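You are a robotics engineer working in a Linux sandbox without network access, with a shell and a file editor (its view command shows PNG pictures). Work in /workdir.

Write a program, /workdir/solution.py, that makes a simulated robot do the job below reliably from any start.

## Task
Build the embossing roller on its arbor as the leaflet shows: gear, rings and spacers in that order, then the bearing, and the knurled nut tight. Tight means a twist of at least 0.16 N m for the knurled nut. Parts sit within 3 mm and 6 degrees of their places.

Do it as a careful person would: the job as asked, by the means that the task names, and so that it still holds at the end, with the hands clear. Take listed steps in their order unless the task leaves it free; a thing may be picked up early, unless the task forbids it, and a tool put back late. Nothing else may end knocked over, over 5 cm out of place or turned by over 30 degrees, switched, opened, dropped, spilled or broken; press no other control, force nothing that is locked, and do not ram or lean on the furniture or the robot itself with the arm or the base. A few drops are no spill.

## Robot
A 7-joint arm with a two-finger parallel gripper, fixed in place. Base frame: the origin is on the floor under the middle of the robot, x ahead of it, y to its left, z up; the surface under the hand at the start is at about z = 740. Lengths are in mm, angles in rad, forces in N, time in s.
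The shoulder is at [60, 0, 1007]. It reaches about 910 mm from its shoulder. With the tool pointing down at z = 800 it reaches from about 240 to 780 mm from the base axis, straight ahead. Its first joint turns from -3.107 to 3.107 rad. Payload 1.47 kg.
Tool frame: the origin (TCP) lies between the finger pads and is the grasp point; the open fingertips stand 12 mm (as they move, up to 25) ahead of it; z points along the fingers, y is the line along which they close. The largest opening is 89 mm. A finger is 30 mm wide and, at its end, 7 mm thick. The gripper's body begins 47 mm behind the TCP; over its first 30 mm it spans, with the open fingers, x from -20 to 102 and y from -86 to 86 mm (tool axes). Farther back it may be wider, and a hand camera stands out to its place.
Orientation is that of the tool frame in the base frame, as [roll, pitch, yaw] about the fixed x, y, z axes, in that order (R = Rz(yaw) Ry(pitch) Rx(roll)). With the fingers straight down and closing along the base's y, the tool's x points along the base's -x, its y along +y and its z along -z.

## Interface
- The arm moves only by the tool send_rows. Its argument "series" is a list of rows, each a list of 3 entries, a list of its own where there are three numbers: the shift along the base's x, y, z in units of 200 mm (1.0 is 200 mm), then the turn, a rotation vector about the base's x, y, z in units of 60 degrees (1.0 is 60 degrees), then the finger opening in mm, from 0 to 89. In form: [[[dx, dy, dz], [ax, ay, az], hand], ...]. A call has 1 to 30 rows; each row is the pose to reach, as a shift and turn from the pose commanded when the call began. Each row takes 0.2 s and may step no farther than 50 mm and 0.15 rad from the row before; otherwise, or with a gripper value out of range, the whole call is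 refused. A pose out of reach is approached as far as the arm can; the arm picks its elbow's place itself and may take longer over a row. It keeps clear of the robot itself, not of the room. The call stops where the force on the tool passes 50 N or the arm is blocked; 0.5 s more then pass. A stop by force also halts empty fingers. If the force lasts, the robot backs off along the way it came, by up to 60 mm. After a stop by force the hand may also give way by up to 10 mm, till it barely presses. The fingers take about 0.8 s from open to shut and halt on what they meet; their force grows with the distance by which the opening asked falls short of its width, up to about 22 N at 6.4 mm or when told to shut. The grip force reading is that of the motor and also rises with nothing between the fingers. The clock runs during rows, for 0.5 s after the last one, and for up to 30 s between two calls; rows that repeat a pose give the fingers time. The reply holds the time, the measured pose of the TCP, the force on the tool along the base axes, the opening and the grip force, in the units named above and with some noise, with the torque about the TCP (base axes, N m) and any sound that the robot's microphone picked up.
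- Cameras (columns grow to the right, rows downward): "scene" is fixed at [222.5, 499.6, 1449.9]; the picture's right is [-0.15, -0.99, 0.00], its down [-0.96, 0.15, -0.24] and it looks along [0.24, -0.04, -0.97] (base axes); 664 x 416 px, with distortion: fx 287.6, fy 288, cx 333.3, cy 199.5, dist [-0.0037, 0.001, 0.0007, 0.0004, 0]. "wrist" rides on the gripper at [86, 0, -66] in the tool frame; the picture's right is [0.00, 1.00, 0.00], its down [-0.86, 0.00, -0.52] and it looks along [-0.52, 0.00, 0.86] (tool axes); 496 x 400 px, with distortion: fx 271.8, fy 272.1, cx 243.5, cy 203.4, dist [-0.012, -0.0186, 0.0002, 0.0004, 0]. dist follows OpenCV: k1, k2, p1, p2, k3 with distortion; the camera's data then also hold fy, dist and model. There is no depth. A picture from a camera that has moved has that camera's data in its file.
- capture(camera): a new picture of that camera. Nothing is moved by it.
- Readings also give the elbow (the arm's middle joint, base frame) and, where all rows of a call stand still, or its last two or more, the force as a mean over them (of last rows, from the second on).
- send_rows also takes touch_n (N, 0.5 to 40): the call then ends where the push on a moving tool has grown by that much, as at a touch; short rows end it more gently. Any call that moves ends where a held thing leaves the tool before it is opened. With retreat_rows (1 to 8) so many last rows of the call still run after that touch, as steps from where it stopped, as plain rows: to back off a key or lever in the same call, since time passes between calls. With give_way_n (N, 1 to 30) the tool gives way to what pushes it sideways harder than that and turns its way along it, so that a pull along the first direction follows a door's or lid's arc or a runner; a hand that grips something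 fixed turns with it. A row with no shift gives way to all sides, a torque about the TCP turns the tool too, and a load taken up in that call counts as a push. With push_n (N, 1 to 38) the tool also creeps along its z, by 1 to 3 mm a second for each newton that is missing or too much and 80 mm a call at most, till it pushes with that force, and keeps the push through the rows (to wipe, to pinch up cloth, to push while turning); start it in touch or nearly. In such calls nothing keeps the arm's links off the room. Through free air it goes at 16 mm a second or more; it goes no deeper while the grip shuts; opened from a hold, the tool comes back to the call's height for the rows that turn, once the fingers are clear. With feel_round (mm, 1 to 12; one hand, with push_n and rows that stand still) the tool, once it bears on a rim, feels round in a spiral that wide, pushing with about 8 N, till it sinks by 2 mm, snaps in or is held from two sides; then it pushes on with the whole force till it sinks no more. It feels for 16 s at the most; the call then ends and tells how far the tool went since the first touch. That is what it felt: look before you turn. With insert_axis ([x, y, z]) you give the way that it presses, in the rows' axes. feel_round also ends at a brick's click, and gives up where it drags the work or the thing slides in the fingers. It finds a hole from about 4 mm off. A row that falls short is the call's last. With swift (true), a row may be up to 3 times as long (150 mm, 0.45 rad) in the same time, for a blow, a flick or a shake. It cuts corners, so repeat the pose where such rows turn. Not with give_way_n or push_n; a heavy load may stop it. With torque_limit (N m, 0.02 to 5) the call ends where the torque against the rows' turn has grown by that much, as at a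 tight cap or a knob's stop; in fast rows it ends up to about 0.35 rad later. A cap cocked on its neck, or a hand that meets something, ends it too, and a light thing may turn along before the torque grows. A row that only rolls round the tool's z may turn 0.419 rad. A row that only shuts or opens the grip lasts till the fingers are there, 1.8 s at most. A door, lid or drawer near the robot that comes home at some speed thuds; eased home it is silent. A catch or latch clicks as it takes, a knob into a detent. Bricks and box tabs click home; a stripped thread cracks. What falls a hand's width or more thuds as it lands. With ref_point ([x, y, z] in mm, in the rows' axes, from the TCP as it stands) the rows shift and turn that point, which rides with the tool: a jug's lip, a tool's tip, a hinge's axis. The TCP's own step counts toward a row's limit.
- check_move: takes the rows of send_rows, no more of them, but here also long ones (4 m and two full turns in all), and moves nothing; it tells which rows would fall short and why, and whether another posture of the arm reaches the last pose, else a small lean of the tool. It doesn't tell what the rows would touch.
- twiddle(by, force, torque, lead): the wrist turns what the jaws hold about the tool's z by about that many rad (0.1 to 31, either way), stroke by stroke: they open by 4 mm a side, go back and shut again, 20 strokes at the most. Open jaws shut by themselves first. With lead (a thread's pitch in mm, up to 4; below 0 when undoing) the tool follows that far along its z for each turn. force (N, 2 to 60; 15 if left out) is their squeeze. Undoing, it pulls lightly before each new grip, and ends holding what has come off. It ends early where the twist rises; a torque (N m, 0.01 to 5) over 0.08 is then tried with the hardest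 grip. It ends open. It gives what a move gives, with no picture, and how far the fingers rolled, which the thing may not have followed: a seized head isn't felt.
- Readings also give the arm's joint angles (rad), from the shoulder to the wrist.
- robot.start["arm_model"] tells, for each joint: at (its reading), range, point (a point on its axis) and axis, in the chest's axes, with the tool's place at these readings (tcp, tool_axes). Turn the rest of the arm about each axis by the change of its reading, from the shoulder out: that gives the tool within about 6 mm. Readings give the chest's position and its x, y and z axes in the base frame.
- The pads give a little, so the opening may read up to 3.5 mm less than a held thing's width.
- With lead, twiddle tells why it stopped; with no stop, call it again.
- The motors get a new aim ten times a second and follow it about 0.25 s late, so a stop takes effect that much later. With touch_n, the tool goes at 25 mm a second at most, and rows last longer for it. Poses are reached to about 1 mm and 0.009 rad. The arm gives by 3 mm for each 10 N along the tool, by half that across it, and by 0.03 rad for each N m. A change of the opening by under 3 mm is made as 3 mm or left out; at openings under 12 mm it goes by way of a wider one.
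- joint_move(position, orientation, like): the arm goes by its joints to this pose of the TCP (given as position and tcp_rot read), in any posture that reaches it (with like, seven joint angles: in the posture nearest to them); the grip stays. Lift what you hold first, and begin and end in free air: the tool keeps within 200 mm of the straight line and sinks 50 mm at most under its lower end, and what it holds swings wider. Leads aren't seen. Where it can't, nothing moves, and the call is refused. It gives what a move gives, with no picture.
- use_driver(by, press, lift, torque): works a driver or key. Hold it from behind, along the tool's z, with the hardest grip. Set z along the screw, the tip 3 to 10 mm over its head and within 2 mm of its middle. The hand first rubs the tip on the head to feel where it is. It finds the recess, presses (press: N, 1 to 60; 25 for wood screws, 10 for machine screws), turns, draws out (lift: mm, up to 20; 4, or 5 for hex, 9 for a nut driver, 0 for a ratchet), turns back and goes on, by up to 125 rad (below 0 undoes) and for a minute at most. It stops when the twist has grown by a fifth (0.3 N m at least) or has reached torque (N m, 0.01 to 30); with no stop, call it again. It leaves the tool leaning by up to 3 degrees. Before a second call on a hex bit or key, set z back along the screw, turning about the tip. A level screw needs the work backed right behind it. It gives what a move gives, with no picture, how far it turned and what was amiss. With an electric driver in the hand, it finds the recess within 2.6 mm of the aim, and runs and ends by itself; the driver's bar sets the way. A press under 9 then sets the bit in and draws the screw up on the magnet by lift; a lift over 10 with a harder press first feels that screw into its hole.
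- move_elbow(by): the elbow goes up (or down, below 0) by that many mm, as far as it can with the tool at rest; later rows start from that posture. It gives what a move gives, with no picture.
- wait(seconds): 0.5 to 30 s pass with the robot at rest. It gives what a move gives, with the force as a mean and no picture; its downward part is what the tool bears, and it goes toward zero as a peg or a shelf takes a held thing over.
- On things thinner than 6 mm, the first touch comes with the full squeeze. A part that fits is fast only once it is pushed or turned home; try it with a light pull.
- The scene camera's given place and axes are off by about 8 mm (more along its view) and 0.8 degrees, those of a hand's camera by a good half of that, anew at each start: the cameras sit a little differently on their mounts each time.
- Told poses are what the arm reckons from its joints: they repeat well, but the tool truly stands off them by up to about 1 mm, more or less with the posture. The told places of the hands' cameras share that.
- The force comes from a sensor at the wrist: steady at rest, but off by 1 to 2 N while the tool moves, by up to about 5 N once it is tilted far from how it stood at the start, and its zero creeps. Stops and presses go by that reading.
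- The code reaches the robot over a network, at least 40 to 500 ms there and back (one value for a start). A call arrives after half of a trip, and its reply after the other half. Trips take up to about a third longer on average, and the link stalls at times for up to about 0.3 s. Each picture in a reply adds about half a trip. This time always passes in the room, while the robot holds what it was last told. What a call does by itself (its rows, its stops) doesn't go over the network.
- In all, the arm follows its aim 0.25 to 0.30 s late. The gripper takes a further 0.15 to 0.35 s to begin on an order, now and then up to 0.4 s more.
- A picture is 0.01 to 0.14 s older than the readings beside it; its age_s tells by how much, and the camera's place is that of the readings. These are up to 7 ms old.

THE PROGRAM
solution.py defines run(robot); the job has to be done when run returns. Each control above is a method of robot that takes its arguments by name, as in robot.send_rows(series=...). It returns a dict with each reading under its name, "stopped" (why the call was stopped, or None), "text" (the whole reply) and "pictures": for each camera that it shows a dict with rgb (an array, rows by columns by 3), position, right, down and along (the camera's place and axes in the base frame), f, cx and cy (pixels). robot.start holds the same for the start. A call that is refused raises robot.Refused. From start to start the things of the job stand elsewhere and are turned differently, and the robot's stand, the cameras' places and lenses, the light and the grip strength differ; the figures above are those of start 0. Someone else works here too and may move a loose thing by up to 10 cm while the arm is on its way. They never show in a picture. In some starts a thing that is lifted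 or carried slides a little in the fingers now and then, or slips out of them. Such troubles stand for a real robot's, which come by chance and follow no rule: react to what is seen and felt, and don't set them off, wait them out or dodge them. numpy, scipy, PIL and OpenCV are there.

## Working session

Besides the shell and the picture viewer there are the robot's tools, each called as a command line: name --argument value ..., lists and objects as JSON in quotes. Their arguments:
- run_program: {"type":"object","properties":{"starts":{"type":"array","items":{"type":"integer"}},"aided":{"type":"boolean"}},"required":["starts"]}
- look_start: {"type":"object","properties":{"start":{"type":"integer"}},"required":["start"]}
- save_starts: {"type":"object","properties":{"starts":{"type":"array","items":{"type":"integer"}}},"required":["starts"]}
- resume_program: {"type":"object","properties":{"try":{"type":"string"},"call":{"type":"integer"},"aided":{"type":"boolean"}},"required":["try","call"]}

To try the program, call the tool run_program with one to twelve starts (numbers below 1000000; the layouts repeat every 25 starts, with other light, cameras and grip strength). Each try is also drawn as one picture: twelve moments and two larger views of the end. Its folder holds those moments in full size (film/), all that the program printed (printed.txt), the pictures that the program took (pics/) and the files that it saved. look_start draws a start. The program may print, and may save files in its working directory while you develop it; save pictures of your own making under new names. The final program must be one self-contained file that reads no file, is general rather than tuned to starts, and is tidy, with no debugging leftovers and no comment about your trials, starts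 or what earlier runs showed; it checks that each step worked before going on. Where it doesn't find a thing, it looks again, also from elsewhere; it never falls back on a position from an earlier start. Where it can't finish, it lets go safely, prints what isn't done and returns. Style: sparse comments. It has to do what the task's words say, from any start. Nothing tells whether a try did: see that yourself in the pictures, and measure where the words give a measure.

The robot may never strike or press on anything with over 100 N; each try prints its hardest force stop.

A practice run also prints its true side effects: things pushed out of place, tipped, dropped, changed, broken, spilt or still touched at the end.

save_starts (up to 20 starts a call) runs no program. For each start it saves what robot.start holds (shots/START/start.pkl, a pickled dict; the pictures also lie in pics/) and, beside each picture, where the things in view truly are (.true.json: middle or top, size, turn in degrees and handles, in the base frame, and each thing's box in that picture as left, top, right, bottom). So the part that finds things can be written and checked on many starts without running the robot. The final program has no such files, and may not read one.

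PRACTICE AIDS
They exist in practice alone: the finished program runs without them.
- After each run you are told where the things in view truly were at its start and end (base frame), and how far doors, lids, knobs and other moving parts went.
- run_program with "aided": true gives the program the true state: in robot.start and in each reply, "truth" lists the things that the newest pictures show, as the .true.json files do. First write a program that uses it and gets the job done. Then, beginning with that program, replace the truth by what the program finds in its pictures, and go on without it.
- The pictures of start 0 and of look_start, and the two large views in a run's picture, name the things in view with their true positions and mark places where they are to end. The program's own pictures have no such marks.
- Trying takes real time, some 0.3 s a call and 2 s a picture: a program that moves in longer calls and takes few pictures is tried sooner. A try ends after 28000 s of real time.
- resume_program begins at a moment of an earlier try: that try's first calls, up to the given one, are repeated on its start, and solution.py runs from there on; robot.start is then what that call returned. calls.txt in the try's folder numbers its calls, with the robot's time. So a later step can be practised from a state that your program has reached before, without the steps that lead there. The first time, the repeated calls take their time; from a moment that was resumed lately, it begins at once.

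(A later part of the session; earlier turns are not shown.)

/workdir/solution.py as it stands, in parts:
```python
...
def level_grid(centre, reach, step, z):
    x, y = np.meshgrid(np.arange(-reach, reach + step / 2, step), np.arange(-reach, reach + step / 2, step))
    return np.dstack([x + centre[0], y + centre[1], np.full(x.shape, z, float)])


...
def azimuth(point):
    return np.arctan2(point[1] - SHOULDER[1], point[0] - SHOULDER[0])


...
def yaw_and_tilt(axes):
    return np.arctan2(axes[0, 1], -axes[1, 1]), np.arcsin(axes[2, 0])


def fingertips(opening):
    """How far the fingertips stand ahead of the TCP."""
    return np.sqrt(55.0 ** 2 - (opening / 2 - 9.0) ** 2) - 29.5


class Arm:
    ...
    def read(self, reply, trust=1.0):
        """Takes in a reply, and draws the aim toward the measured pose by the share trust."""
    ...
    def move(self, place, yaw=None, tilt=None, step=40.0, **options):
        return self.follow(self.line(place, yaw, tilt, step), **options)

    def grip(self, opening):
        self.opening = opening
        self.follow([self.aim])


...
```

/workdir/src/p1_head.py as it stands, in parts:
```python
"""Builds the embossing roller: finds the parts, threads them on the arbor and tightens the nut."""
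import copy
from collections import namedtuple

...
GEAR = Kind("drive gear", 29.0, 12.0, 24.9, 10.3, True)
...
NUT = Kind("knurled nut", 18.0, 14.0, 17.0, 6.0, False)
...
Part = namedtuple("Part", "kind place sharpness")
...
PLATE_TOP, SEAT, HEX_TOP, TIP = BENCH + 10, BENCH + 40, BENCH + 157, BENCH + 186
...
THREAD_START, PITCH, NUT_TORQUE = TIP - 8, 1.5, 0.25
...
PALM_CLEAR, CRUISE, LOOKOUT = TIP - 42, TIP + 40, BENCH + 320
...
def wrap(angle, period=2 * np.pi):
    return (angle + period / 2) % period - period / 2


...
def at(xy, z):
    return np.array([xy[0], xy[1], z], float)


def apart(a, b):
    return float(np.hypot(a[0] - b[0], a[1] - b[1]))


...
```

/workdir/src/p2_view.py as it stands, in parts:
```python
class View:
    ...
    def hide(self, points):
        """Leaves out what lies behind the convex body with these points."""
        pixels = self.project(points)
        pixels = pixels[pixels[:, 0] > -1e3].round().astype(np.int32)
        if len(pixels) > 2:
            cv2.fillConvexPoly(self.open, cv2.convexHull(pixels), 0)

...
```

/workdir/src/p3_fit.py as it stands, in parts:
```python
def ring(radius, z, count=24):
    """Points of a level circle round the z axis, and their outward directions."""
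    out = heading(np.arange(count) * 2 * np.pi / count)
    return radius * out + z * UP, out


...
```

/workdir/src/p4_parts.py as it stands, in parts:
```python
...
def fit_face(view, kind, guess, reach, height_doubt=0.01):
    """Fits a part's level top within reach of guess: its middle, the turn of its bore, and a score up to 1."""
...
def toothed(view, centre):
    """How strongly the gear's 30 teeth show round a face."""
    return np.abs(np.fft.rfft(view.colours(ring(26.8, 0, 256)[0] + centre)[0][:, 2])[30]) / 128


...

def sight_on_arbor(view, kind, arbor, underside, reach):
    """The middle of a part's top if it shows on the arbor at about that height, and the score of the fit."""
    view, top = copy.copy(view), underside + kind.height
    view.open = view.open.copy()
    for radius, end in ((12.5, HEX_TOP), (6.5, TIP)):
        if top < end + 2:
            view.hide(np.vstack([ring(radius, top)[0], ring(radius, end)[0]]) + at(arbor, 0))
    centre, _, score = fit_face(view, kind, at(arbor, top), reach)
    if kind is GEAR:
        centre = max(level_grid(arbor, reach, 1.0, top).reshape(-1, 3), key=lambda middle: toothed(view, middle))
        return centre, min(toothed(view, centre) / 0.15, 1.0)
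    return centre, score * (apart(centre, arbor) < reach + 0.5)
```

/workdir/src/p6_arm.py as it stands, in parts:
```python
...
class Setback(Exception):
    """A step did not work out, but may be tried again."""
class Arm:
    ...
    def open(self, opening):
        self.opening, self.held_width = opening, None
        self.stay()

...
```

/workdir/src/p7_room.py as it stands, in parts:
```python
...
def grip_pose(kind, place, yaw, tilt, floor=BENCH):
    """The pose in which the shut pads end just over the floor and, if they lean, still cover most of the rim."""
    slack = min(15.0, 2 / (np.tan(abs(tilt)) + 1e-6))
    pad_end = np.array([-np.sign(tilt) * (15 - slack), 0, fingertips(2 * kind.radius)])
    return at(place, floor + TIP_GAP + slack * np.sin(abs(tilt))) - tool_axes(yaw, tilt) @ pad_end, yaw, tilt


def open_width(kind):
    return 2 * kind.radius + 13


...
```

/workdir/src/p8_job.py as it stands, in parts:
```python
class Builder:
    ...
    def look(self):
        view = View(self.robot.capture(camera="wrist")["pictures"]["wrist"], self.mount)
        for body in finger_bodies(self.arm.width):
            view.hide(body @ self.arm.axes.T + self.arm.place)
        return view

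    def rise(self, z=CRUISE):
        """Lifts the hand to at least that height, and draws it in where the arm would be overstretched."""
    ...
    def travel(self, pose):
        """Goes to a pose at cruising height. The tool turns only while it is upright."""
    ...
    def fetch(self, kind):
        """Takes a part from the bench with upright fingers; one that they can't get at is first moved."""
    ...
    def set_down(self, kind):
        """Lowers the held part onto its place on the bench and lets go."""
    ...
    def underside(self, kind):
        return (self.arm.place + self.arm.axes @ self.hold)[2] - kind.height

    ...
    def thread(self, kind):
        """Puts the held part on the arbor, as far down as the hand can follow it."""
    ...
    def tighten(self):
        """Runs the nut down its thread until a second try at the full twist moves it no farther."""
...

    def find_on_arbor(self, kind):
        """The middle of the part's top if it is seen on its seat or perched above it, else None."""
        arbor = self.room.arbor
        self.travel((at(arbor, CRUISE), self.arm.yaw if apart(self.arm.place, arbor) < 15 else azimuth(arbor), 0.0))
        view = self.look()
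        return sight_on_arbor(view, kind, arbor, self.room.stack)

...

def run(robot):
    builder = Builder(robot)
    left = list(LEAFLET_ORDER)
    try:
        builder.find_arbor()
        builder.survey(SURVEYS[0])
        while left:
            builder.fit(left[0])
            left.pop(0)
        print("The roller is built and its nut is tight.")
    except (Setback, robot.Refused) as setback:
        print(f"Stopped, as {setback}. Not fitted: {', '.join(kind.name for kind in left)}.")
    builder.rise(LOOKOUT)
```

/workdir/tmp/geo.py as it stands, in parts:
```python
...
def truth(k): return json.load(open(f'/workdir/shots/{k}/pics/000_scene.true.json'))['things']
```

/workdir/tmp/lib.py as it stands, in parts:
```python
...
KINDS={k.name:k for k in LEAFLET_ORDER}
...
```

View /workdir/tmp/a.png

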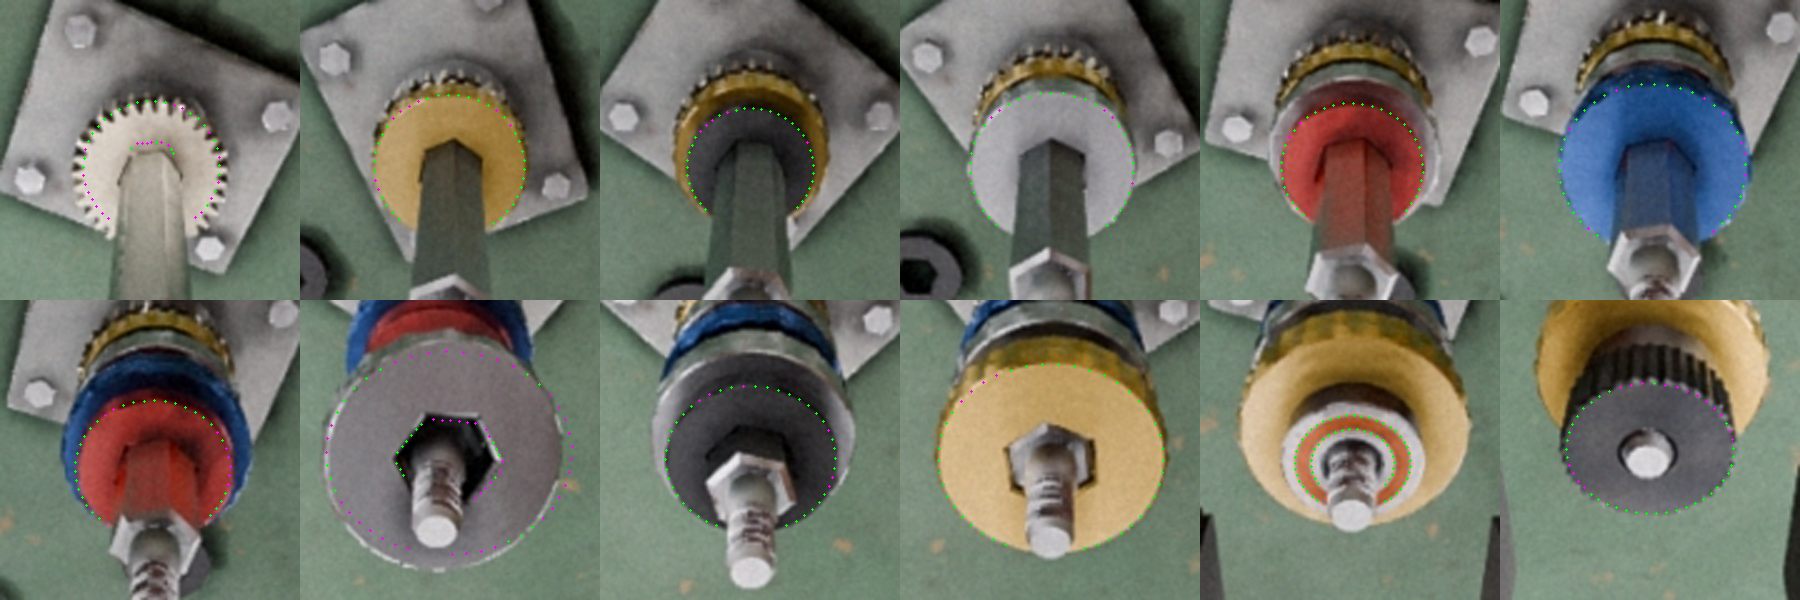

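```bash
cd /workdir; python3 - <<'E'
s=open('src/p4_parts.py').read()
a=s.index('def sight_on_arbor')
s=s[:a]+'''def seen_seated(view, kind, arbor, seat):
    """Whether a part's top shows on the arbor at the height that it has on its seat."""
    top = seat + kind.height
    for radius, end in ((12.5, HEX_TOP), (6.5, TIP)):
        if top < end + 2:
            view.hide(np.vstack([ring(radius, top)[0], ring(radius, end)[0]]) + at(arbor, 0))
    if kind is GEAR:
        seen_seated.last = max(toothed(view, middle) for middle in level_grid(arbor, 2, 1.0, top).reshape(-1, 3))
        return max(toothed(view, middle) for middle in level_grid(arbor, 2, 1.0, top).reshape(-1, 3)) > 0.04
    centre, _, score = fit_face(view, kind, at(arbor, top), 2)
    seen_seated.last = (score, centre[:2] - arbor[:2])
    return score > 0.36 and apart(centre, arbor) < 2.5


'''
open('src/p4_parts.py','w').write(s)
s=open('src/p1_head.py').read()
s=s.replace("import copy\n","")
open('src/p1_head.py','w').write(s)
s=open('src/p8_job.py').read()
a=s.index('    def find_on_arbor');b=s.index('def run(robot)')
s=s[:a]+'''    def look_at_stack(self, kind):
        arm, arbor = self.arm, self.room.arbor
        self.travel((at(arbor, CRUISE), arm.yaw if apart(arm.place, arbor) < 15 else azimuth(arbor), 0.0))
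        return seen_seated(self.look(), kind, arbor, self.room.stack)

    def pinch_on_arbor(self, kind):
        """Feels for a part that has caught on the arbor's shoulder or thread, and keeps hold of it."""
        arm, arbor = self.arm, self.room.arbor
        floor = max(self.room.stack + 2, THREAD_START - 4 if kind is NUT else HEX_TOP - 6)
        arm.open(min(open_width(kind) + 10, 89.0))
        arm.move(*grip_pose(kind, arbor, arm.yaw, 0.0, floor), step=5, touch_n=5)
        arm.grip()
        self.hold = np.array([0, 0, fingertips(2 * kind.radius) - kind.height - 3])
        if arm.width > 2 * kind.radius - 5:
            return True
        arm.open(open_width(kind))
        self.rise()
        return False

    def put_back(self, kind):
        """Gets the hand empty and up; what it holds goes back to where it came from."""
        try:
            if self.arm.held_width:
                if self.arm.place[2] > SEAT + 60:
                    self.rise()
                self.set_down(kind)
        except Setback as setback:
            print(f"{kind.name}: {setback}")
        self.arm.open(open_width(kind))
        self.rise()

    def fit(self, kind):
        """Gets the next part onto its seat, and checks that it is there."""
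        caught = False
        for _ in range(8):
            brought, home = caught, False
            try:
                if not caught:
                    self.fetch(kind)
                    brought = True
                    self.thread(kind)
                if kind is NUT:
                    self.tighten()
                self.arm.open(open_width(kind))
                home = True
            except (Setback, self.robot.Refused) as setback:
                print(f"{kind.name}: {setback}")
                brought &= not self.arm.held_width
                self.put_back(kind)
            if not brought:
                continue
            seated = self.look_at_stack(kind) and (home or kind is not NUT)
            caught = not seated and self.pinch_on_arbor(kind)
            if seated or (home and not caught):
                self.room.stack += kind.height
                return
            if caught and kind is not NUT:
                caught = False
                self.put_back(kind)
        raise Setback("it did not get onto its seat")


'''+s[b:]
open('src/p8_job.py','w').write(s)
E
cat > tmp/dev.py <<'E'


import pickle, time, traceback
np.set_printoptions(precision=2, suppress=True, linewidth=220)
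_dbg = open('dbg.txt', 'w'); _log = []; _print = print
def dbg(*a): _print(*a, file=_dbg, flush=True)
def print(*a): _print(*a); dbg('!!', *a)
class Spy:
    def __init__(s, r): s._r = r; s.start = r.start; s.Refused = r.Refused; s.n = 0; s.last = r.start
    def __getattr__(s, name):
        def call(**kw):
            try: r = getattr(s._r, name)(**kw)
            except s._r.Refused as e:
                dbg('  REFUSED', name, e); raise
            s.n += 1
            if name == 'capture':
                _log.append((s.n, r['pictures']['wrist'], r.get('truth'), {k: v for k, v in s.last.items() if k != 'pictures'})); dbg('  ', s.n, 'capture', len(_log) - 1); return r
            s.last = r
            o = {k: v for k, v in kw.items() if k not in ('series', 'like', 'orientation', 'position')}
            ax = Rotation.from_euler('xyz', r['tcp_rot']).as_matrix()
            extra = [l[:170] for l in r['text'].split('\n') if l.split(':')[0] not in ('time','position','tcp_rot','force','moment','width','grip_force','joint angles','elbow','chest position','chest axes','mean force',"joints allow a turn about the tool's z of")]
            dbg('  ', s.n, name[:5], len(kw.get('series', '')), o or '', f"t{r['time']:.0f}", np.array(r['position']), np.array(yaw_and_tilt(ax)), 'F', r['force'], 'w', r['width'], 'q', np.array(r['joint angles'])[[2, 4, 5]], extra or '')
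            return r
        return call
def _show(a):
    if isinstance(a, Kind): return a.name
    if isinstance(a, Part): return f'{a.kind.name}@{a.place.round(1)}/{a.sharpness:.2f}'
    if isinstance(a, Grasp): return f'G({a.grip[0].round(0)} sw{wrap(a.grip[1]-azimuth(a.grip[0])):.2f} tilt{a.grip[2]} room{a.room:.0f})'
    if isinstance(a, (tuple, list)): return '(' + ' '.join(_show(b) for b in a) + ')'
    if isinstance(a, View): return 'view'
    return str(round(a, 2)) if isinstance(a, float) else str(a)
def _trace(cls, name, after=None):
    f = getattr(cls, name)
    def g(self, *a, **k):
        dbg(name, _show(a)); r = f(self, *a, **k)
        if after or r is not None: dbg(' ->', name, _show(r), after(self, *a) if after else '')
        return r
    setattr(cls, name, g)
_fit_face = fit_face
for n in ('fit', 'choose', 'approach', 'set_down', 'press', 'wriggle', 'feel_round', 'tighten', 'pinch_on_arbor', 'put_back'): _trace(Builder, n)
_trace(Builder, 'find_arbor', lambda b: (b.room.arbor, b.mount[:3], b.mount[3:] * 1e3))
_trace(Builder, 'survey', lambda b, *a: (b.room.leaflet, len(b.room.parts), _show(b.room.parts)))
_trace(Builder, 'close_on', lambda b, *a: (b.hold, b.arm.width))
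def _mh(b, kind):
    _log.append(('hold', kind.name, b.hold, b.hold_turn, b.mount, b.room.arbor, len(_log) - 1))
    return b.hold, np.degrees(wrap(b.hold_turn, np.pi / 3))
_m0 = Builder.measure_hold
def _m1(b, kind):
    b.before = (b.hold, b.hold_turn); dbg('before', b.hold, np.degrees(wrap(b.hold_turn, np.pi / 3))); _m0(b, kind)
Builder.measure_hold = _m1
_trace(Builder, 'measure_hold', _mh)
def _th(b, kind):
    F = np.array(b.arm.reply['force']); off = (b.arm.place + b.arm.axes @ b.hold - at(b.room.arbor, 0) + F * 0.15) @ b.arm.axes
    _log.append(('in', kind.name, b.arm.place, b.arm.axes, F, b.before))
    return 'under', round(b.underside(kind), 1), 'off', off[:2]
_trace(Builder, 'thread', _th)
_trace(Builder, 'look_at_stack', lambda b, *a: seen_seated.last)
_run = run
def run(robot):
    t = time.time()
    try: _run(Spy(robot))
    except BaseException:
        dbg(traceback.format_exc()); raise
    finally:
        dbg('real', round(time.time() - t), 'cpu', round(time.process_time())); pickle.dump(_log, open('log.pkl', 'wb'))
E
cat src/p*.py tmp/dev.py > solution.py; python3 - <<'E'
exec(open('tmp/lib.py').read())
import time
# offline planner check on all layouts
for k in range(25):
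    T=truth(k);P=[Part(KINDS[t['name']],np.array(t['centre'][:2]),1) for t in T if t['name'] in KINDS]
    import pickle
    ar=np.array(pickle.load(open('tmp/arb.pkl','rb'))[k]);print(k,len(P),ar,[t for t in T if t['name'] not in KINDS])
    if k>2:break
E
```

```text
0 12 [328.   462.     2.34] []
1 12 [454.   348.     1.71] []
2 12 [468.   348.     1.54] []
3 12 [460.   202.     1.57] []
```

run_program --starts '[2]'

```text
start 2: the program ran to its end; ended at 551 s after 274 calls; force stops 0; side effects: none; picture: runs/009_start2/film.png
truly, at the start (base frame, mm): drive gear middle [571.0, 240.0, 746.0], turned 83.0 degrees; brass dot ring middle [378.0, 480.0, 747.0], turned -95.0 degrees; black spacer middle [425.0, 171.0, 744.0], turned -165.0 degrees; steel quilting ring middle [325.0, 214.0, 747.0], turned -131.0 degrees; red spacer middle [582.0, 452.0, 744.0], turned -7.0 degrees; blued wave ring middle [563.0, 629.0, 747.0], turned 42.0 degrees; red spacer middle [582.0, 137.0, 744.0], turned 12.0 degrees; steel quilting ring middle [463.0, 484.0, 747.0], turned 85.0 degrees; black spacer middle [355.0, 310.0, 744.0], turned -64.0 degrees; brass dot ring middle [483.0, -37.0, 747.0], turned -170.0 degrees; ball bearing middle [291.0, 395.0, 745.0], turned 179.0 degrees; knurled nut middle [673.0, 230.0, 747.0], turned -69.0 degrees
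truly, at the end (base frame, mm): drive gear middle [460.0, 350.0, 786.0], turned 90.0 degrees; brass dot ring middle [460.0, 350.0, 799.0], turned -90.0 degrees; black spacer middle [460.0, 350.0, 879.0], turned -150.0 degrees; steel quilting ring middle [460.0, 350.0, 868.0], turned -151.0 degrees; blued wave ring middle [460.0, 350.0, 845.0], turned 29.0 degrees; red spacer middle [460.0, 350.0, 856.0], turned 30.0 degrees; steel quilting ring middle [460.0, 350.0, 822.0], turned 90.0 degrees; brass dot ring middle [460.0, 350.0, 891.0], turned -150.0 degrees; ball bearing middle [460.0, 351.0, 903.0], turned 164.0 degrees; knurled nut middle [460.0, 350.0, 916.0], turned -47.0 degrees; leaflet middle [771.0, 533.0, 873.0], turned -81.0 degrees
The roller is built and its nut is tight.
```

```bash
cd /workdir; ls; ls runs; wc -l src/*.py tmp/dev.py; cat src/p1_head.py src/p6_arm.py
```

```text
pics
runs
shots
solution.py
src
start0
tmp
002_start1
004_start2
005_start2
006_start2
007_start2
008_start0
008_start10
008_start17
008_start21
008_start23
008_start24
008_start4
008_start5
008_start7
008_start8
009_start2
   64 src/p1_head.py
  123 src/p2_view.py
   88 src/p3_fit.py
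  148 src/p4_parts.py
   26 src/p5_hand.py
  121 src/p6_arm.py
  131 src/p7_room.py
  313 src/p8_job.py
   65 tmp/dev.py
 1079 total
"""Builds the embossing roller: finds the parts, threads them on the arbor and tightens the nut."""
from collections import namedtuple

import cv2
import numpy as np
from scipy import ndimage
from scipy.optimize import least_squares
from scipy.spatial.transform import Rotation

# Lengths in mm, angles in rad. "face" is the radius of the flat top, "bore" the half width of its hole.
Kind = namedtuple("Kind", "name radius height face bore hexagonal")
GEAR = Kind("drive gear", 29.0, 12.0, 24.9, 10.3, True)
BRASS = Kind("brass dot ring", 28.0, 14.0, 26.25, 10.45, True)
STEEL = Kind("steel quilting ring", 28.0, 14.0, 26.25, 10.45, True)
BLUE = Kind("blued wave ring", 28.0, 14.0, 26.7, 10.35, True)
BLACK = Kind("black spacer", 22.0, 9.0, 21.35, 10.35, True)
RED = Kind("red spacer", 22.0, 9.0, 21.5, 10.35, True)
BEARING = Kind("ball bearing", 16.0, 10.0, 12.8, 9.25, False)
NUT = Kind("knurled nut", 18.0, 14.0, 17.0, 6.0, False)
LEAFLET_ORDER = (GEAR, BRASS, BLACK, STEEL, RED, BLUE, RED, STEEL, BLACK, BRASS, BEARING, NUT)
# "sharpness" is the scale, in pixels per mm, of the view that told the kind.
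Part = namedtuple("Part", "kind place sharpness")

# The arbor, in heights over the bench. Two flats of its hexagon face along the plate's length.
BENCH = 740.0
PLATE = np.array([55.0, 45.0])
PLATE_TOP, SEAT, HEX_TOP, TIP = BENCH + 10, BENCH + 40, BENCH + 157, BENCH + 186
# The leaflet stands like a tent: its ridge and its rear foot lie so far behind its front foot.
LEAFLET_HALF_WIDTH, LEAFLET_RIDGE, LEAFLET_DEPTH = 210.0, (135.0, 265.0), 193.0
MAP_STEP = 6.0
THREAD_START, PITCH, NUT_TORQUE = TIP - 8, 1.5, 0.25

SHOULDER = np.array([60.0, 0.0, 1007.0])
UPPER_ARM, FOREARM, WRIST_SWING, CAMERA_SLANT = 297.7, 351.2, 2.7, 0.543
# Heights of the TCP: with the palm just over the arbor, with the fingers over it, and with them over the leaflet.
PALM_CLEAR, CRUISE, LOOKOUT = TIP - 42, TIP + 40, BENCH + 320
TIP_GAP, SHIFT_LIFT = 2.0, 32.0
SURVEYS = ([(-300, 0), (0, 0), (300, 0)],
           [(along, across) for along in (-480, -160, 160, 480) for across in (-170, 170)])

GREY = np.array([-0.2, -0.16, 0.0])
UP = np.array([0.0, 0.0, 1.0])


def wrap(angle, period=2 * np.pi):
    return (angle + period / 2) % period - period / 2


def heading(angle):
    return np.stack([np.cos(angle), np.sin(angle), np.zeros_like(angle, float)], -1)


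def at(xy, z):
    return np.array([xy[0], xy[1], z], float)


def apart(a, b):
    return float(np.hypot(a[0] - b[0], a[1] - b[1]))


def turn(vector):
    return Rotation.from_rotvec(vector).as_matrix()


def azimuth(point):
    return np.arctan2(point[1] - SHOULDER[1], point[0] - SHOULDER[0])


def on_bearing(point, distance, z):
    """The place at that distance from the shoulder's axis, in the direction of point."""
    return at(SHOULDER + distance * heading(azimuth(point)), z)


def tool_axes(yaw, tilt=0.0):
    """The camera's side faces yaw; the fingers lean that way by tilt, which raises the camera."""
    return turn(yaw * UP) @ turn([0, -tilt, 0]) @ np.diag([1.0, -1.0, -1.0])


def yaw_and_tilt(axes):
    return np.arctan2(axes[0, 1], -axes[1, 1]), np.arcsin(axes[2, 0])


def plain_posture(place, yaw, tilt):
    """The joint angles, the elbow and the wrist with the elbow up, or None if the pose is out of easy reach."""
    fingers, out = tool_axes(yaw, tilt)[:, 2], heading(azimuth(place))
    aside = out - fingers * (out @ fingers)
    wrist = place - 247 * fingers - 76 * aside / np.linalg.norm(aside)
    span, swing = np.linalg.norm(wrist - SHOULDER), wrap(azimuth(place) - yaw)
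    if not 130 < span < UPPER_ARM + FOREARM - 12 or abs(swing) > WRIST_SWING:
        return None
    lean = np.arccos((wrist - SHOULDER)[2] / span)
    upper = lean - np.arccos((UPPER_ARM ** 2 + span ** 2 - FOREARM ** 2) / (2 * UPPER_ARM * span))
    fore = lean + np.arccos((FOREARM ** 2 + span ** 2 - UPPER_ARM ** 2) / (2 * FOREARM * span))
    elbow = SHOULDER + UPPER_ARM * (np.sin(upper) * heading(azimuth(wrist)) + np.cos(upper) * UP)
    second, bend = upper - 0.177, fore + 0.223
    return [azimuth(wrist), second, 0, bend - second, 0, np.pi - bend - tilt * np.cos(swing), swing], elbow, wrist


def straight_path(start, end, step=40.0):
    """Poses (place, yaw, tilt) from start to end. The yaw changes the way round that the last joint allows."""
    bearings = azimuth(start[0]), azimuth(end[0])
    swing = wrap(bearings[1] - bearings[0]) + wrap(end[1] - bearings[1]) - wrap(start[1] - bearings[0])
    shift, lean = end[0] - start[0], end[2] - start[2]
    count = int(max(np.linalg.norm(shift) / step, np.hypot(swing, lean) / 0.13)) + 1
    return [(start[0] + shift * k, start[1] + swing * k, start[2] + lean * k) for k in np.arange(1, count + 1) / count]


class Setback(Exception):
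    """A step did not work out, but may be tried again."""


class Arm:
    """Moves to absolute poses, each time starting from the pose that was last measured."""

    def __init__(self, robot):
        self.robot = robot
        self.opening = 89.0
        self.held_width = None
        self.read(robot.start)

    def read(self, reply):
        self.reply = reply
        self.place = np.array(reply["position"], float)
        self.axes = Rotation.from_euler("xyz", reply["tcp_rot"]).as_matrix()
        self.yaw, self.tilt = yaw_and_tilt(self.axes)
        self.width = reply["width"]
        return not reply["stopped"]

    @property
    def pose(self):
        return self.place, self.yaw, self.tilt

    def send(self, shifts, turns, **options):
        """Runs rows from the present pose; False if the robot stopped on the way."""
        rows = [[(shift / 200).tolist(), (vector / (np.pi / 3)).tolist(), float(self.opening)]
                for shift, vector in zip(np.array(shifts, float), np.array(turns, float))]
        arrived = self.read(self.robot.send_rows(series=rows, **options))
        if self.held_width and not arrived:
            self.read(self.robot.wait(seconds=0.5))
        if self.held_width and self.width < self.held_width - 6:
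            self.held_width = None
            raise Setback("it slipped out of the fingers")
        return arrived

    def follow(self, poses, **options):
        for first in range(0, len(poses), 30):
            leg = poses[first:first + 30]
            turns = [Rotation.from_matrix(tool_axes(yaw, tilt) @ self.axes.T).as_rotvec() for _, yaw, tilt in leg]
            if not self.send([place - self.place for place, _, _ in leg], turns, **options):
                return False
        return True

    def move(self, place, yaw, tilt=0.0, step=40.0, **options):
        return self.follow(straight_path(self.pose, (place, yaw, tilt), step), **options)

    def shift(self, by, step=30.0, **options):
        count = min(int(np.linalg.norm(by) / step) + 1, 30)
        return self.send(np.outer(np.arange(1, count + 1) / count, by), np.zeros((count, 3)), **options)

    def stay(self, rows=1, **options):
        return self.send(np.zeros((rows, 3)), np.zeros((rows, 3)), **options)

    def grip(self):
        self.opening = 0.0
        self.stay()
        self.held_width = self.width

    def open(self, opening):
        self.opening, self.held_width = opening, None
        self.stay()

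    def swing_to(self, place, yaw, tilt):
        """Goes by the joints, which also undoes any twist that the arm has picked up."""
        angles = Rotation.from_matrix(tool_axes(yaw, tilt)).as_euler("xyz")
        like = [float(angle) for angle in plain_posture(place, yaw, tilt)[0]]
        try:
            self.read(self.robot.joint_move(position=place.tolist(), orientation=angles.tolist(), like=like))
        except self.robot.Refused:
            self.move(place, yaw, tilt)

    def twisted(self):
        joints = self.reply["joint angles"]
        return abs(joints[2]) > 0.5 or abs(joints[4]) > 0.7
```

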